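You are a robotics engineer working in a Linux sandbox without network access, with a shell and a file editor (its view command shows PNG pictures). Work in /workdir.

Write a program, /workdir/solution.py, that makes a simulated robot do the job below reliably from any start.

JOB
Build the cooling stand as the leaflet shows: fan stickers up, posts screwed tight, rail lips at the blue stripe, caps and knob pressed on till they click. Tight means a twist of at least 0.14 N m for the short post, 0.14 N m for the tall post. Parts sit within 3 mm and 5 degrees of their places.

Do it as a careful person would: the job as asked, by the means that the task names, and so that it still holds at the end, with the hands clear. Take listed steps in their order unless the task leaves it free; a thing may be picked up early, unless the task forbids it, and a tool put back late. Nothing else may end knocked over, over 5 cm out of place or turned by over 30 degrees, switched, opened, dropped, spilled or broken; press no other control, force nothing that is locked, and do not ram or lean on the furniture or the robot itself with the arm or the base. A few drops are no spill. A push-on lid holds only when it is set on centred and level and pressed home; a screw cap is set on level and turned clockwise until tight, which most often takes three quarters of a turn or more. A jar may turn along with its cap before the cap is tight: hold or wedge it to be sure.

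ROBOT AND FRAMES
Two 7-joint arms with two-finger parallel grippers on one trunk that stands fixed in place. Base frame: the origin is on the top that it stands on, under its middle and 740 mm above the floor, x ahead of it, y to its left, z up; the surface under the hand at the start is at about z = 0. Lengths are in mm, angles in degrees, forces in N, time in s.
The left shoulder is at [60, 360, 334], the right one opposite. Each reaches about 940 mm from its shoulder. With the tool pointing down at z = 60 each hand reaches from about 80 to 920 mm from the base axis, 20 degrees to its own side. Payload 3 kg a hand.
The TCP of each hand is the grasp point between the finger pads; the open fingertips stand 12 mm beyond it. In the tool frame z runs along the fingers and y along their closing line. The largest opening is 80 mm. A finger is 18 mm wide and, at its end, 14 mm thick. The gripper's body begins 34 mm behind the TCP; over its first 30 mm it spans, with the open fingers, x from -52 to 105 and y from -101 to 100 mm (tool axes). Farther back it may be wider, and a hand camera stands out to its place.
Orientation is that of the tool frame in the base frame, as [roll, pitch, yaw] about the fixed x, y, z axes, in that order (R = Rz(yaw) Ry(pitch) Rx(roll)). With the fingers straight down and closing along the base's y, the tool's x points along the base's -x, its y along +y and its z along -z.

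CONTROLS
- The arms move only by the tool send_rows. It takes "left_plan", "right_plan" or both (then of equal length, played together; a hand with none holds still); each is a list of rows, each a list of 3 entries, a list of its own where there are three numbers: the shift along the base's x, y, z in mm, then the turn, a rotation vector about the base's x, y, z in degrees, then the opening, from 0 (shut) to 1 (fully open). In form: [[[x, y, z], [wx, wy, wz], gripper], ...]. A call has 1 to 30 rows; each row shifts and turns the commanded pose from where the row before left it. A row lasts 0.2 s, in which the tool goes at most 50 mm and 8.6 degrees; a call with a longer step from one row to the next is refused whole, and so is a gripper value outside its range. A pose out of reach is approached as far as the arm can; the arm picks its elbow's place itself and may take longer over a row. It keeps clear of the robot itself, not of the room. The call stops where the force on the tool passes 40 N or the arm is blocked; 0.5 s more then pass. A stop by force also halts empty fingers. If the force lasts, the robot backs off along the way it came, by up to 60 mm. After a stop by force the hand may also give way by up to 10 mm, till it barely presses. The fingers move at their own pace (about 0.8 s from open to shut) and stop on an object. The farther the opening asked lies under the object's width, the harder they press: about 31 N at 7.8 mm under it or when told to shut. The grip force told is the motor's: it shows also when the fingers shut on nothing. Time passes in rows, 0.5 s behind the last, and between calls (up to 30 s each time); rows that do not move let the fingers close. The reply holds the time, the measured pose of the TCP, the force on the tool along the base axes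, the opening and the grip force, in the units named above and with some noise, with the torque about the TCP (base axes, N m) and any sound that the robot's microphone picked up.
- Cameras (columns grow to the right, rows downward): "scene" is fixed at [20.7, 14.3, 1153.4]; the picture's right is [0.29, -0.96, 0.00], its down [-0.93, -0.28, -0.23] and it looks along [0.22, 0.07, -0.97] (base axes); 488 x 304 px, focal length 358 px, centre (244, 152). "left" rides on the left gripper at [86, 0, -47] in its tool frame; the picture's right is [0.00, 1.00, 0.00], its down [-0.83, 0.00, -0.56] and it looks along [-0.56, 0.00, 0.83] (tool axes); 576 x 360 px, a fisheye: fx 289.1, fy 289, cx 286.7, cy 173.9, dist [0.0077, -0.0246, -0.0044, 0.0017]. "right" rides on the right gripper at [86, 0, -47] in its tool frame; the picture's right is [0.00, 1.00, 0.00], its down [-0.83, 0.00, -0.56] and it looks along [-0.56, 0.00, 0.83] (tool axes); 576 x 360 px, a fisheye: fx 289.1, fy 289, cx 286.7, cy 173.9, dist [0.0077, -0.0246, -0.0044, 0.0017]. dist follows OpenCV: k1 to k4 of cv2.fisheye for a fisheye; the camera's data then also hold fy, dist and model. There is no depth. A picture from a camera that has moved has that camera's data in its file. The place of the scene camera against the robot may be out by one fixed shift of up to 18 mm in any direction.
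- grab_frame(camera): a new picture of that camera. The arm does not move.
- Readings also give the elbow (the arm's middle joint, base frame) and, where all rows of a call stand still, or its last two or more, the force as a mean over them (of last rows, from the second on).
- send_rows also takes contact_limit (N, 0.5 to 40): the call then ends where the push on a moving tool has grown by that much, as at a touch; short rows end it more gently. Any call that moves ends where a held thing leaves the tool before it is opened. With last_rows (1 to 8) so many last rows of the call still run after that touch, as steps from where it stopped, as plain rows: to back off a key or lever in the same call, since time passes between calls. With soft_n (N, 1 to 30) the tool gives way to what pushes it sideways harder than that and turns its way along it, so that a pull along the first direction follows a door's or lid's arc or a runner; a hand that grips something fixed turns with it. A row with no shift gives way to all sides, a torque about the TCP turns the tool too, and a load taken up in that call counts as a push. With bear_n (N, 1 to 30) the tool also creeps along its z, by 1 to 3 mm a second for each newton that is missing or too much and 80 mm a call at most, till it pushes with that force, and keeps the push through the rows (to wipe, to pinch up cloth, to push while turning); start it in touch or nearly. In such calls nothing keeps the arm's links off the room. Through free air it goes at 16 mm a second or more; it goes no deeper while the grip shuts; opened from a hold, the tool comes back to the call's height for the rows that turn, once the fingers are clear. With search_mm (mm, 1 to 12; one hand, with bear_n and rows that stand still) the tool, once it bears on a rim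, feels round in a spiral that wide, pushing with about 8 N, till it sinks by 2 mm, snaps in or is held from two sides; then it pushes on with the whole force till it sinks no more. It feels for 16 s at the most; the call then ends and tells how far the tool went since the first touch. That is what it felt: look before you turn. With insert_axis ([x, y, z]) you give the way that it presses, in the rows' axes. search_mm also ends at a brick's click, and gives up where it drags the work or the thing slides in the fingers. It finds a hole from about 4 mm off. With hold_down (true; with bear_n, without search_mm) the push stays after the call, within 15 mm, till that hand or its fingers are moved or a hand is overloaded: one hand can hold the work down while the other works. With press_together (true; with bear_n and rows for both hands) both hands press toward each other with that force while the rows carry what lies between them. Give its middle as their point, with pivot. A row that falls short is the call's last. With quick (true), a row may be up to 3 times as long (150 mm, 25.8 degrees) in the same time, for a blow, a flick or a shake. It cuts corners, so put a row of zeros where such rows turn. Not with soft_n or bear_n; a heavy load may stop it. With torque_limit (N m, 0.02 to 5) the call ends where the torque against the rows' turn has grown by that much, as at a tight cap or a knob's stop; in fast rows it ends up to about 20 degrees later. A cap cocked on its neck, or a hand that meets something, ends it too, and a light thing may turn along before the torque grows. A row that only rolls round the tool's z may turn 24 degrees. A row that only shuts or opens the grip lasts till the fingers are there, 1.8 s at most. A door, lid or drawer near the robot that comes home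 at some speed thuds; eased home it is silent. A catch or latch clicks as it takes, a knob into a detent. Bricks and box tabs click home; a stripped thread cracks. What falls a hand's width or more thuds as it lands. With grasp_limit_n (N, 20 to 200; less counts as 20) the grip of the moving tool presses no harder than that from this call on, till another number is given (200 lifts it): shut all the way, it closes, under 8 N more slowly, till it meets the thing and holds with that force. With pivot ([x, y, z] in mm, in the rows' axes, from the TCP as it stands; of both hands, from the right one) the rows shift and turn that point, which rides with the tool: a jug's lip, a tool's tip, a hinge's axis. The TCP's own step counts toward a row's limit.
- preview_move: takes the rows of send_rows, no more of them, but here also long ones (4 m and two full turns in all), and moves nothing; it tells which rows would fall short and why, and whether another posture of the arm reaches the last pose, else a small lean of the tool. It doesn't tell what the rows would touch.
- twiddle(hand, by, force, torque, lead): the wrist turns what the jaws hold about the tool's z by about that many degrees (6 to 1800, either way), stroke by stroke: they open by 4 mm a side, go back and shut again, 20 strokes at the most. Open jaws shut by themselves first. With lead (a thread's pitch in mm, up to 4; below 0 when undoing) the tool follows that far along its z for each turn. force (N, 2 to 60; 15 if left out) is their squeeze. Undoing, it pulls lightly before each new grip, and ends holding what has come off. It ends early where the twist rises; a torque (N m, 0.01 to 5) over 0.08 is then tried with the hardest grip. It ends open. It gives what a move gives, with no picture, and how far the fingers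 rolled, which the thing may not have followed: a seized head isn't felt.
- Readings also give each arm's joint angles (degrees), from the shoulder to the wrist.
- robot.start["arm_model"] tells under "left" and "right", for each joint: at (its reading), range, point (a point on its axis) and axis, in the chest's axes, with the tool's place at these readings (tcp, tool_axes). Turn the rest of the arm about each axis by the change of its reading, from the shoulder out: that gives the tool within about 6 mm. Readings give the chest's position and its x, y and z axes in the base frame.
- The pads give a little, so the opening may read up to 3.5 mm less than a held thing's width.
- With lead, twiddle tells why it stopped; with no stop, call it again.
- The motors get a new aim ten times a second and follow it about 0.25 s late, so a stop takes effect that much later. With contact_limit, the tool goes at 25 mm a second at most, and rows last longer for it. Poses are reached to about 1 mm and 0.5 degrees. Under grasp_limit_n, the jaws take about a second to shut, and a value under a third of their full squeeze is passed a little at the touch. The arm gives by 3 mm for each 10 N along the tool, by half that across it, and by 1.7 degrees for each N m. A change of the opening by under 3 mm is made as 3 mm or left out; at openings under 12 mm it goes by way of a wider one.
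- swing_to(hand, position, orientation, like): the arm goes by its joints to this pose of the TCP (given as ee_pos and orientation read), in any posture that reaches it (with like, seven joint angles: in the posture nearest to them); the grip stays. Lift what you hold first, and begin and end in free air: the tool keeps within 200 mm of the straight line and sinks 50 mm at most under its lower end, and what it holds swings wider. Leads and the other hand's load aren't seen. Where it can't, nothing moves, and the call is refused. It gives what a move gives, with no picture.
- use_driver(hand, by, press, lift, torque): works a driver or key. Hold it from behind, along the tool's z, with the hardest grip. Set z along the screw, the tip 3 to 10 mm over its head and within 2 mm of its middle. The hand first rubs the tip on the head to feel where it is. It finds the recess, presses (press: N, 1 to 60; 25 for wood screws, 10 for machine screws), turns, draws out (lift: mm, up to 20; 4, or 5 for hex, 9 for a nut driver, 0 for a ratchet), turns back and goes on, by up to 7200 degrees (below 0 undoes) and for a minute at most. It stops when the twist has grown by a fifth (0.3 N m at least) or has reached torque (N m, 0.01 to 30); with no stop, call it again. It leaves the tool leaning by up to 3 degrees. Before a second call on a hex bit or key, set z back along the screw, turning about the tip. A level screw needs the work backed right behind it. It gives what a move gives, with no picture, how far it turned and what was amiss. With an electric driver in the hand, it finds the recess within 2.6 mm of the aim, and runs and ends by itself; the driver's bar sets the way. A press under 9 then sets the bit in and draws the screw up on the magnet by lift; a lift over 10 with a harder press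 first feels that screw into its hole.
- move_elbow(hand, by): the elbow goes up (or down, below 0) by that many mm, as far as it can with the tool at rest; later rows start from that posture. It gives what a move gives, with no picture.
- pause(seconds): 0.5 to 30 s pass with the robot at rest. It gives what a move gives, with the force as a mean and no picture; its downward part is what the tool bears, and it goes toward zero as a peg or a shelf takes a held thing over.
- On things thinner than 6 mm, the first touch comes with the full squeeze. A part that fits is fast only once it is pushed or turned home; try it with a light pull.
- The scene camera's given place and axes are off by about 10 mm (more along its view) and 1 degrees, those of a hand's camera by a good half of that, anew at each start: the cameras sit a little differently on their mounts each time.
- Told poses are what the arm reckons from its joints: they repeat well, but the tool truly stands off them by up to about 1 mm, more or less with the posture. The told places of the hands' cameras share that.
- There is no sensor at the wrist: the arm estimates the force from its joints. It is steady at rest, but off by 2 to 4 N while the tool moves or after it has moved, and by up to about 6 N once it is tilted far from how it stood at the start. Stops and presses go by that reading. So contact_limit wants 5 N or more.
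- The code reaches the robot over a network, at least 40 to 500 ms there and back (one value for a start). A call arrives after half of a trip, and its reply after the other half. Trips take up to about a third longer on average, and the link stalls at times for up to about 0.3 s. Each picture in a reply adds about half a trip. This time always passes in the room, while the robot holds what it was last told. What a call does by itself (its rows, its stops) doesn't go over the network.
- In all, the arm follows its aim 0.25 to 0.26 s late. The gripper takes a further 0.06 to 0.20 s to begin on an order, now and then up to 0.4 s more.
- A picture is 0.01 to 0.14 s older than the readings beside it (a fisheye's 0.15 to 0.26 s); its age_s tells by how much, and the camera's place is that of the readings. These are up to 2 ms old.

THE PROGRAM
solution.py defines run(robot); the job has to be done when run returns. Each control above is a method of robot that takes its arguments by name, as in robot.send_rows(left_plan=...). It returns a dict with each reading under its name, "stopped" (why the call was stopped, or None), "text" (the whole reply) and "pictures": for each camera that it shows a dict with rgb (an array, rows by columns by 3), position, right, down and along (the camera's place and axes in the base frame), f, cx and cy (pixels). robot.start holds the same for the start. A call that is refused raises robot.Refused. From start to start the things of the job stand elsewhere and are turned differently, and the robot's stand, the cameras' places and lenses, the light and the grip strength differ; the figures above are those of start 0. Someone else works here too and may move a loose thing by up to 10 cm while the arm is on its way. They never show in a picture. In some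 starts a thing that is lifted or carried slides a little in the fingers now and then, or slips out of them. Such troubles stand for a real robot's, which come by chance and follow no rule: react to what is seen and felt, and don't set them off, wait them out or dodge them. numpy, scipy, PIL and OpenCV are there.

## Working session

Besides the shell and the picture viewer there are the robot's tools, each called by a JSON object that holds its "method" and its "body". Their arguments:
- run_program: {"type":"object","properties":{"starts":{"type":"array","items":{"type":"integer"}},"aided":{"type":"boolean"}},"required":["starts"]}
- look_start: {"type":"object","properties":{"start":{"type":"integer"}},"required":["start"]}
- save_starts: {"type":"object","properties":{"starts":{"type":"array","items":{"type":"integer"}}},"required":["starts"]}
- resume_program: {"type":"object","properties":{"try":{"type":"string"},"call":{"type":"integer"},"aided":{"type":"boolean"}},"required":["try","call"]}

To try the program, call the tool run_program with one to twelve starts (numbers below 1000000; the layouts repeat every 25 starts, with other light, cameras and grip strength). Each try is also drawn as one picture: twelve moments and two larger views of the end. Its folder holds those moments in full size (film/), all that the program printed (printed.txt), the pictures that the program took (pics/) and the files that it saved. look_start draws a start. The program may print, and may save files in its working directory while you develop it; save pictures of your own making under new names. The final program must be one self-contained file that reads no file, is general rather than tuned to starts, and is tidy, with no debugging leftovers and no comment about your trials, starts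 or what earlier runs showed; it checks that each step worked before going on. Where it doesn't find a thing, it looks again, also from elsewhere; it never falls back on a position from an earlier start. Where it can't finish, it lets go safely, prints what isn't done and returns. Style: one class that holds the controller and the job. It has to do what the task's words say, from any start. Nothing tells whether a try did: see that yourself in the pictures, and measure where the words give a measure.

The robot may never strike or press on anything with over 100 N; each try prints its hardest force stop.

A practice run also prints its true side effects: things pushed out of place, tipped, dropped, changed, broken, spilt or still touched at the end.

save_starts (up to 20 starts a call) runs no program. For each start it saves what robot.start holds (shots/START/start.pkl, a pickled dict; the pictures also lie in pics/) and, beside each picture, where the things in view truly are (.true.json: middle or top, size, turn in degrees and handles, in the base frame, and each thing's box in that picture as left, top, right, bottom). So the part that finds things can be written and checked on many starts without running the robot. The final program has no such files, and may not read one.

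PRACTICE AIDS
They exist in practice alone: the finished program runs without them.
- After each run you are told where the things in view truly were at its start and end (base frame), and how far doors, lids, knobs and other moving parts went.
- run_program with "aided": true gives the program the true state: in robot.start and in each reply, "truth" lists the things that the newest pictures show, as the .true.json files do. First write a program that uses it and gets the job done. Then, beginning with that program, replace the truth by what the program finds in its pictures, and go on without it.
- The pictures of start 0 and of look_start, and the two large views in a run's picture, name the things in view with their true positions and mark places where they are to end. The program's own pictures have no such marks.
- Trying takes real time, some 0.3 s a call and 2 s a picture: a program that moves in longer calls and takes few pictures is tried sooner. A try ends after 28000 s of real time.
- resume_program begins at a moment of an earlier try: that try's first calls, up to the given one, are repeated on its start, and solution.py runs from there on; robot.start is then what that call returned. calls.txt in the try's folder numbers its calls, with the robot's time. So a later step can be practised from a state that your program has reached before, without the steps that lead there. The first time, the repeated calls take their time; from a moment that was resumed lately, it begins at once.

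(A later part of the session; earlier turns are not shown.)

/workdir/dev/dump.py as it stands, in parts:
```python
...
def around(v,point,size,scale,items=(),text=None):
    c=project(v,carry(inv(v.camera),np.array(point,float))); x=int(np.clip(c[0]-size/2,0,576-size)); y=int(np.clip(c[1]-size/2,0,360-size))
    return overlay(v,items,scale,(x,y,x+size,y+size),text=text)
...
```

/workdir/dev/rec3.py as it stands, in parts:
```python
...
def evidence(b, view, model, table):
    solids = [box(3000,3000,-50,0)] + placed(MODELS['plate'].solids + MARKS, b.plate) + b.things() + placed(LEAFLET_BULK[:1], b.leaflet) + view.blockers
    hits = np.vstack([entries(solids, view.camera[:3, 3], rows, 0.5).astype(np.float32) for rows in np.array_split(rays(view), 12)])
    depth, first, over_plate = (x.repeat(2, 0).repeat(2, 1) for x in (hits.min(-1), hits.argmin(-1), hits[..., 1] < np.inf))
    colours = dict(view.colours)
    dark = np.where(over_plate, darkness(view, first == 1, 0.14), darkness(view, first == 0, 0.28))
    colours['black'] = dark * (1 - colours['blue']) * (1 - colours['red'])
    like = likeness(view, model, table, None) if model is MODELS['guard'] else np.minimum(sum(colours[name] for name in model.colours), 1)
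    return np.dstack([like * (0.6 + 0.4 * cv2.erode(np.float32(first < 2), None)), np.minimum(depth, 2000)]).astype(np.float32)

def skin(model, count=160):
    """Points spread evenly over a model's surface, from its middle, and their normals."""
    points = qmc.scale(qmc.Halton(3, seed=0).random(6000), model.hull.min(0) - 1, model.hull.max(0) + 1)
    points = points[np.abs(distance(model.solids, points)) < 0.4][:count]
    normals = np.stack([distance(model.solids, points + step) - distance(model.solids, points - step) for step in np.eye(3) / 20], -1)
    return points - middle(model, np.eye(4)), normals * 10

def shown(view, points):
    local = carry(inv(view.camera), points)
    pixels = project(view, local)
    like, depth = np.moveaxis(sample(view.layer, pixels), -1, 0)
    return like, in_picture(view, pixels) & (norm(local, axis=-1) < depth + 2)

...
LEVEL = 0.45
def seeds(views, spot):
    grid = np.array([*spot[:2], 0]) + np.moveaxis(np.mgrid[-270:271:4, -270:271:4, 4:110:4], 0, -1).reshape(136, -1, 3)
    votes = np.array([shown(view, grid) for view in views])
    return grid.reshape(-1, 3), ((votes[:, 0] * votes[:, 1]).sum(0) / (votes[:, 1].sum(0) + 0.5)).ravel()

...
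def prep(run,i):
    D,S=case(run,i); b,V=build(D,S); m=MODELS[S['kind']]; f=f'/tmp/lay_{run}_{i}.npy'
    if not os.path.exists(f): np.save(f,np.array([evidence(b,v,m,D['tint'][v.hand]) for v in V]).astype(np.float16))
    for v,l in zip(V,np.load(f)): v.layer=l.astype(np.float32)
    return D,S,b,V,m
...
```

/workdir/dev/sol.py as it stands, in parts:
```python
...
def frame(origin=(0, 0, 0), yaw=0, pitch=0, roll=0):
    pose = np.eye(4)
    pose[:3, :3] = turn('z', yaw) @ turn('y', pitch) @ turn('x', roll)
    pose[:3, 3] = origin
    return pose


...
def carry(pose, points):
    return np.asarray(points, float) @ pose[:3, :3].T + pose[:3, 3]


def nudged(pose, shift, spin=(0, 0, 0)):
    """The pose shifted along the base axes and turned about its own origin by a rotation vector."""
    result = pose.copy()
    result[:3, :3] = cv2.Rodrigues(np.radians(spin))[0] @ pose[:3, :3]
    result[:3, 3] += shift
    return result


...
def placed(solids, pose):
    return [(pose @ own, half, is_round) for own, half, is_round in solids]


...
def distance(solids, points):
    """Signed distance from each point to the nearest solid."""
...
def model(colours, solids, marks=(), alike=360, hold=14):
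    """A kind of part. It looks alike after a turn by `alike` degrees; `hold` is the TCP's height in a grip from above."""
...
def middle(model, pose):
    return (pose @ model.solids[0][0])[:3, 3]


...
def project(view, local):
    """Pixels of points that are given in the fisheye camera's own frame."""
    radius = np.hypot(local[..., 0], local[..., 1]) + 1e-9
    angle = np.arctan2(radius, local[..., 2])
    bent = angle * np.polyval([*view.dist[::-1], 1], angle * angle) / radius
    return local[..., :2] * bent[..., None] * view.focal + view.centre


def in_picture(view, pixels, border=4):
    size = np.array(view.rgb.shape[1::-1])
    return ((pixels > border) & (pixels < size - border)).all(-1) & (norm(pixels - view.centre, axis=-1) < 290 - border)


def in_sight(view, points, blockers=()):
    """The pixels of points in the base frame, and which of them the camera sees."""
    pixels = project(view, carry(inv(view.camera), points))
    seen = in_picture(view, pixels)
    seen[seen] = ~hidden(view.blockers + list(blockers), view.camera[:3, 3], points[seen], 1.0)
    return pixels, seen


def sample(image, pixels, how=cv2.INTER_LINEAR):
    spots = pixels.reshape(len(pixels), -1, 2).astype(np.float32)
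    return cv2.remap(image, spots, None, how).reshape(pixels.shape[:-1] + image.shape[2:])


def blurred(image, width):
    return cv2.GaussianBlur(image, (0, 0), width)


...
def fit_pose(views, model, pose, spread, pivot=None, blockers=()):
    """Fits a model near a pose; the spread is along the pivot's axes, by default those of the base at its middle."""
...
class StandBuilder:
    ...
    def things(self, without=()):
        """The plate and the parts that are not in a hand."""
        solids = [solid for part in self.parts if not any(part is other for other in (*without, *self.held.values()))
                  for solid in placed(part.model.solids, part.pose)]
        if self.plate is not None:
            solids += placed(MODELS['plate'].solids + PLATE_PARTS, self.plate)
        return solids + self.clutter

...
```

View /workdir/m.png

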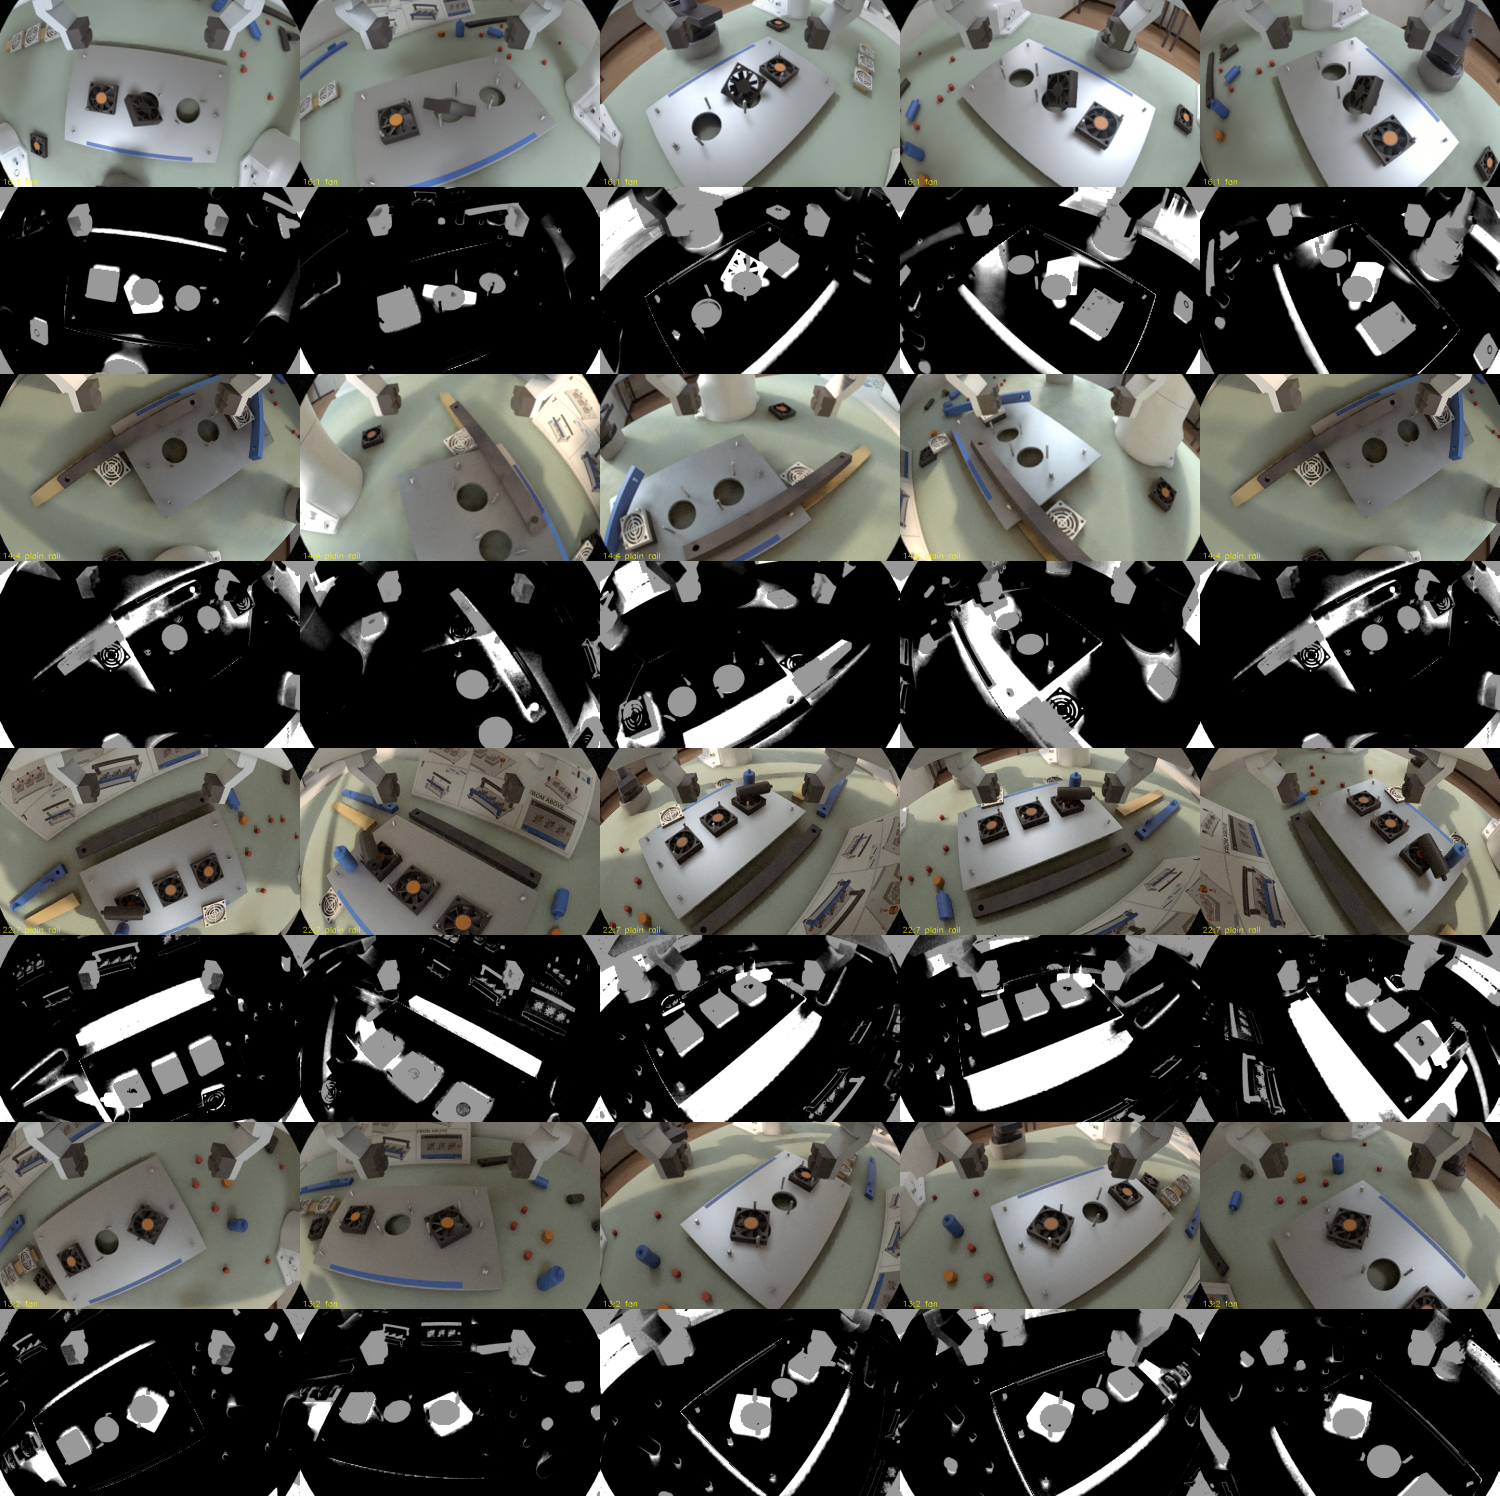

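```bash
cd /workdir/dev && sed -i "s/colours\['black'\] = dark \* (1 - colours\['blue'\]) \* (1 - colours\['red'\])/colours['black'] = dark * (1 - colours['blue']) * (1 - colours['red']) * (1 - 0.4 * colours['green'])/" rec3.py && rm /tmp/lay_* && cat > rec4.py <<'E'
from rec3 import *
def rater(views, model):
    points, normals = skin(model, 120)
    edges = model.edges[np.random.default_rng(0).permutation(len(model.edges))[:240]].copy()
    edges[:, 0] -= middle(model, np.eye(4))
    def rate(spots, turns, blur=None, parts=False):
        axes = turns.as_matrix().transpose(0, 2, 1)
        body, out, region, lines = points @ axes + spots[:, None], normals @ axes, 0, 0
        if blur is not None:
            rim, along, one, other = (edges[:, i] @ axes for i in range(4))
            rim = rim + spots[:, None]
        for view in views:
            way = view.camera[:3, 3] - spots
            way = (way / norm(way, axis=1, keepdims=True))[..., None]
            like, seen = shown(view, body)
            region = region + (np.maximum(out @ way, 0)[..., 0] * seen * (like - LEVEL)).mean(1) * 4 / (1 - LEVEL)
            if blur is not None:
                eye = view.camera[:3, 3] - rim
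                outline = ((one * eye).sum(-1) > 0) != ((other * eye).sum(-1) > 0)
                p, a = rim[outline], along[outline]
                local = carry(inv(view.camera), p)
                pixels = project(view, local)
                d = project(view, local + 0.1 * a @ view.camera[:3, :3]) - pixels
                u, v = (d / (norm(d, axis=1, keepdims=True) + 1e-9)).T
                xx, xy, yy, depth = sample(view.stack[blur], pixels[None])[0].T if len(p) < 32000 else np.vstack([sample(view.stack[blur], q[None])[0] for q in np.array_split(pixels, 8)]).T
                strength = np.maximum(np.sqrt(np.abs(xx * v * v - 2 * xy * u * v + yy * u * u)) - 0.7 * np.sqrt(np.abs(xx * u * u + 2 * xy * u * v + yy * v * v)), 0)
                votes = np.zeros(outline.shape)
                votes[outline] = (strength / (strength + 3) - BASE) * (in_picture(view, pixels) & (norm(local, axis=-1) < depth + 3))
                lines = lines + votes.mean(1) / model.visible
        if parts: return region / len(views), lines / len(views)
        return (region + WEIGHT * lines) / len(views)
    return rate
BASE, WEIGHT = 0.3, 3
def visible(model):
    eyes = Rotation.random(50, 0).apply([0, 0, 1])
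    f = np.einsum('nkj,ej->enk', model.edges[:, 2:], eyes) > 0
    return (f[..., 0] != f[..., 1]).mean()
FACES = Rotation.create_group('O')
def search(views, model, spot, count=3, N=6000, K=120):
    model.visible = visible(model)
    for v in views: v.stack = {b: np.dstack([blurred(v.gradients, b), v.layer[..., 1]]) for b in (2, 1, .3)}
    chance, rate = np.random.default_rng(0), rater(views, model)
    grid, odds = seeds(views, spot)
    cells = np.argsort(odds)[-4000:]
    odds = odds[cells] ** 5 + 1e-9
    spots = grid[chance.choice(cells, N, p=odds / odds.sum())]
    turns = Rotation.from_euler('xz', np.c_[chance.uniform(0, 1, N) ** 3 * 1.5, chance.uniform(0, 7, N)]) * Rotation.from_euler('z', chance.uniform(0, 7, (N,1))) * FACES[chance.integers(24, size=N)]
    scores = np.concatenate([rate(spots[i:i+1000], turns[i:i+1000]) for i in range(0,N,1000)])
    for keep, blur, width, rounds in ((300, None, 6, 25), (120, 2, 4, 60), (60, 1, 2.5, 60), (30, .3, 1.2, 60)):
        best = np.argsort(-scores)[:keep]
        spots, turns = spots[best], turns[best]
        scores = rate(spots, turns, blur)
        for _ in range(rounds):
            size = width * chance.uniform(0, 1, (keep, 1))
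            shift = chance.normal(0, 1, spots.shape) * size * np.maximum(model.size / 50, 1) * (chance.uniform(0,1,spots.shape)<.5)
            spin = chance.normal(0, 1, spots.shape) * size / (np.maximum(np.roll(model.size, 1), np.roll(model.size, 2)) / 2) * (chance.uniform(0,1,spots.shape)<.5)
            flip = FACES[np.where(chance.uniform(size=keep) < 0.15, chance.integers(24, size=keep), IDENT)]
            tried = spots + turns.apply(shift), turns * Rotation.from_rotvec(spin) * flip
            rates = rate(*tried, blur); better = rates > scores
            scores = np.maximum(scores, rates); spots = np.where(better[:, None], tried[0], spots); turns = Rotation.from_quat(np.where(better[:, None], tried[1].as_quat(), turns.as_quat()))
    out, centre = [], middle(model, np.eye(4))
    for i in np.argsort(-scores):
        pose = nudged(np.eye(4), spots[i], turns[i].as_rotvec(degrees=True)) @ frame(-centre)
        if len(out) < count and all(distance(placed(model.solids, o), carry(pose, model.hull)).max() > 3 or (o[:3,2]@pose[:3,2] < 0) for _, o in out):
            out.append((scores[i], pose))
    return out, lambda P: np.ravel(rate(middle(model,P)[None], Rotation.from_matrix(P[None,:3,:3]), .3, True))
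IDENT=int(FACES.magnitude().argmin())
def tile(V,m,P,text,bl=(),size=220):
    c=middle(m,P); V=sorted(V,key=lambda v:-in_sight(v,carry(P,m.body))[1].mean()+.01*(v is V[1]))
    w=int(np.clip(m.size.max()*2.4,44,360)); return cv2.resize(around(V[0],c,w,360/w if w<300 else 1,[(m,P,bl)],text=text),(size,size),interpolation=cv2.INTER_AREA)
if __name__=='__main__':
    ims=[]; k=int(sys.argv[1]); res={}
    for run,i in CASES[k::2]:
        D,S,b,V,m=prep(run,i); t1=time.time(); out,r=search(V,m,S['spot']); T=S['truth']; res[run,i]=out
        s,P=out[0]; f=fit_pose(V,m,P,(1,1,1,2,2,2) if m.size[0]<100 else (2,1,1,3,.5,.5),P@m.solids[0][0],b.things())
        d=lambda P: f"t{np.degrees(np.arccos(P[2,2])):.0f} "+(f"e{norm(middle(m,P)-T['centre']):.1f}" if T else f"z{middle(m,P)[2]:.0f}")
        print(f"{run[9:]}:{i} {S['kind']} {time.time()-t1:.0f}s",T and (T['tilt'],),f'FIT {f.share:.2f} {d(f.pose)} r{r(f.pose)[0]:.2f} l{r(f.pose)[1]:.2f} ::',' | '.join(f"{s:.2f} {d(P)}" for s,P in out),flush=True)
        ims.append(tile(V,m,f.pose,f'{run[9:]}:{i} {f.share:.2f} t{np.degrees(np.arccos(P[2,2])):.0f}'))
    cv2.imwrite(f'/workdir/m{k}.png',grid(ims,7))
E
export OMP_NUM_THREADS=1 OPENBLAS_NUM_THREADS=1; (python3 rec4.py 0 > /tmp/r0.txt 2>&1 & python3 rec4.py 1 > /tmp/r1.txt 2>&1; wait); cat /tmp/r0.txt /tmp/r1.txt
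```

```text
1:1 fan 7s (0,) FIT 0.86 t0 e0.7 r0.91 l0.60 :: 2.72 t1 e0.9
1:3 guard 6s None FIT 0.96 t0 z28 r0.82 l0.70 :: 2.92 t1 z28
1:5 knob 4s None FIT 0.84 t91 z10 r0.49 l0.54 :: 2.19 t94 z9 | 2.10 t50 z11 | 2.04 t86 z11
13:2 fan 6s None FIT 0.87 t0 z31 r0.73 l0.61 :: 2.54 t0 z31 | 2.07 t8 z31 | 1.60 t19 z34
13:4 guard 7s (0,) FIT 0.92 t0 e0.4 r0.56 l0.68 :: 2.62 t1 e0.4
13:6 plain rail 7s (162,) FIT 0.83 t21 e1.1 r0.94 l0.52 :: 2.53 t12 e0.8 | 2.48 t18 e0.4 | 2.36 t16 e3.2
14:1 fan 7s (180,) FIT 0.78 t0 e0.5 r1.22 l0.44 :: 2.53 t0 e0.6
14:3 lipped rail 7s (97,) FIT 0.95 t97 e6.7 r0.91 l0.33 :: 1.90 t97 e6.4 | 1.78 t97 e6.7 | 1.75 t83 e6.6
14:5 knob 5s None FIT 0.84 t177 z8 r0.69 l0.55 :: 2.35 t177 z7 | 2.33 t5 z7 | 2.32 t10 z8
22:3 guard 4s None FIT 0.89 t0 z4 r1.12 l0.68 :: 3.18 t0 z4 | 3.08 t2 z6 | 3.01 t8 z6
22:5 short post 5s None FIT 0.85 t1 z44 r0.72 l0.59 :: 2.56 t1 z43 | 2.46 t179 z44 | 2.36 t176 z44
22:7 plain rail 7s None FIT 0.84 t1 z7 r1.21 l0.36 :: 2.29 t1 z6 | 2.15 t10 z8 | 2.14 t5 z7
16:1 fan 7s (126,) FIT 0.70 t54 e0.7 r0.61 l0.39 :: 1.96 t52 e0.8 | 1.63 t40 e0.9 | 1.47 t46 e1.5
16:3 guard 6s None FIT 0.87 t0 z4 r0.59 l0.50 :: 2.09 t1 z4 | 1.96 t8 z6 | 1.95 t1 z6
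16:6 knob 4s None FIT 0.92 t105 z10 r0.51 l0.47 :: 1.95 t106 z10 | 1.90 t94 z9 | 1.86 t76 z10
23:2 guard 7s (180,) FIT 0.93 t0 e0.5 r0.81 l0.72 :: 2.97 t1 e0.6
4:1 fan 6s (0,) FIT 0.84 t0 e0.9 r1.17 l0.59 :: 2.96 t0 e1.1
4:3 guard 7s None FIT 0.97 t0 z51 r0.27 l0.67 :: 2.28 t1 z51
4:5 plain rail 7s (87,) FIT 0.91 t88 e1.2 r0.95 l0.50 :: 2.45 t86 e1.4 | 2.37 t93 e1.2 | 2.25 t95 e1.6
8:2 fan 7s (18,) FIT 0.87 t18 e0.3 r1.11 l0.62 :: 2.99 t17 e0.5
8:4 guard 7s (0,) FIT 0.93 t0 e0.4 r0.54 l0.63 :: 2.42 t1 e0.8
8:6 knob 4s None FIT 0.96 t93 z9 r0.52 l0.55 :: 2.17 t92 z9 | 2.09 t86 z8 | 1.91 t78 z7
9:3 guard 7s (9,) FIT 0.94 t9 e0.9 r0.28 l0.71 :: 2.43 t10 e0.9
9:5 lipped rail 7s (137,) FIT 0.86 t136 e6.6 r0.79 l0.32 :: 1.78 t137 e6.4 | 1.77 t41 e5.7 | 1.73 t137 e5.4
17:2 cap 4s (90,) FIT 0.96 t85 e1.7 r0.50 l0.31 :: 1.45 t85 e1.2 | 1.42 t148 e1.9 | 1.40 t87 e2.7
17:4 cap 4s (87,) FIT 0.71 t159 e0.7 r0.56 l0.42 :: 1.81 t158 e0.7 | 1.72 t43 e2.6 | 1.66 t136 e2.6
17:6 knob 5s None FIT 0.94 t3 z31 r0.49 l0.64 :: 2.54 t4 z31 | 2.49 t176 z32 | 2.33 t176 z31
17:8 tall post 4s None FIT 0.88 t91 z12 r0.70 l0.46 :: 2.08 t92 z12 | 1.98 t95 z14 | 1.93 t88 z13
1:2 guard 7s None FIT 0.91 t0 z4 r1.18 l0.70 :: 3.29 t1 z4
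1:4 lipped rail 6s None FIT 0.92 t80 z44 r0.65 l0.40 :: 1.86 t80 z44 | 1.81 t80 z43 | 1.76 t79 z42
13:1 fan 6s None FIT 0.70 t1 z8 r1.22 l0.49 :: 2.69 t0 z8
13:3 guard 7s (180,) FIT 0.95 t1 e0.8 r0.93 l0.50 :: 2.44 t2 e0.8 | 2.40 t6 e1.6 | 2.29 t9 e2.9
13:5 lipped rail 6s (0,) FIT 0.91 t1 e6.8 r0.89 l0.46 :: 2.28 t4 e7.1 | 2.21 t5 e7.5 | 2.14 t2 e7.7
13:7 knob 5s None FIT 0.97 t2 z33 r0.23 l0.63 :: 2.23 t5 z32 | 2.22 t177 z32 | 2.05 t161 z33
14:2 guard 7s (161,) FIT 0.95 t19 e0.6 r0.88 l0.76 :: 3.17 t19 e0.7
14:4 plain rail 6s (29,) FIT 0.88 t30 e0.7 r0.58 l0.45 :: 1.94 t30 e1.9 | 1.90 t31 e1.5 | 1.89 t31 e0.8
22:2 guard 7s (0,) FIT 0.87 t0 e0.6 r1.07 l0.61 :: 2.93 t3 e0.7 | 2.82 t7 e2.0 | 2.78 t8 e1.1
22:4 guard 7s None FIT 0.98 t0 z28 r0.97 l0.78 :: 3.32 t1 z28
22:6 tall post 5s None FIT 0.90 t91 z52 r0.77 l0.48 :: 2.13 t89 z51 | 2.12 t93 z53 | 1.92 t86 z51
22:8 knob 5s None FIT 0.93 t175 z31 r0.28 l0.71 :: 2.56 t173 z31 | 2.50 t7 z32 | 2.43 t12 z32
16:2 guard 6s None FIT 0.60 t10 z4 r0.23 l0.23 :: 0.93 t12 z4 | 0.92 t10 z5 | 0.91 t10 z2
16:5 plain rail 6s None FIT 0.95 t0 z30 r1.16 l0.57 :: 2.92 t7 z31 | 2.85 t5 z30 | 2.80 t7 z30
23:1 guard 6s (9,) FIT 0.88 t9 e1.0 r0.25 l0.70 :: 2.37 t8 e1.2 | 2.32 t12 e1.7
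23:3 plain rail 7s (0,) FIT 0.92 t2 e0.8 r1.01 l0.56 :: 2.70 t2 e1.3 | 2.65 t5 e1.1 | 2.56 t9 e0.9
4:2 fan 7s (0,) FIT 0.85 t0 e0.7 r0.93 l0.58 :: 2.68 t0 e0.7
4:4 guard 7s (23,) FIT 0.89 t23 e0.4 r0.92 l0.70 :: 3.02 t23 e0.5 | 2.83 t29 e0.5 | 2.78 t28 e2.4
4:6 knob 5s None FIT 0.96 t178 z31 r0.21 l0.59 :: 2.16 t176 z32 | 2.13 t6 z31 | 2.07 t13 z32
8:3 guard 7s (0,) FIT 0.96 t0 e0.8 r0.98 l0.71 :: 3.12 t1 e0.7
8:5 plain rail 7s (91,) FIT 0.92 t92 e0.2 r0.82 l0.50 :: 2.31 t91 e0.4 | 2.26 t89 e0.5 | 2.18 t93 e0.8
9:1 fan 6s (180,) FIT 0.73 t0 e0.4 r1.00 l0.42 :: 2.28 t1 e0.6
9:4 guard 7s (0,) FIT 0.93 t0 e0.3 r1.25 l0.68 :: 3.31 t1 e0.4
9:7 knob 5s None FIT 0.98 t85 z10 r0.82 l0.49 :: 2.31 t85 z10 | 2.25 t96 z10 | 2.12 t81 z10
17:3 cap 5s (90,) FIT 0.82 t71 e1.2 r0.74 l0.63 :: 2.61 t70 e1.6 | 2.56 t107 e1.4 | 2.46 t115 e1.4
17:5 cap 4s (0,) FIT 1.00 t178 e2.0 r0.51 l0.63 :: 2.60 t177 e2.2 | 2.51 t6 e2.2 | 2.45 t173 e0.8
17:7 short post 4s (90,) FIT 0.91 t92 e6.1 r0.76 l0.52 :: 2.36 t96 e6.0 | 2.31 t89 e6.1 | 2.30 t91 e5.9
17:9 lipped rail 6s (73,) FIT 0.83 t73 e7.4 r0.58 l0.44 :: 1.90 t73 e7.4 | 1.66 t76 e7.9 | 1.65 t74 e8.1
```

```bash
cd /workdir
python3 -c "
import cv2,numpy as np
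a=cv2.imread('m0.png');b=cv2.imread('m1.png');cv2.imwrite('m.png',np.vstack([a,b]))"
```

```text
(no output)
```

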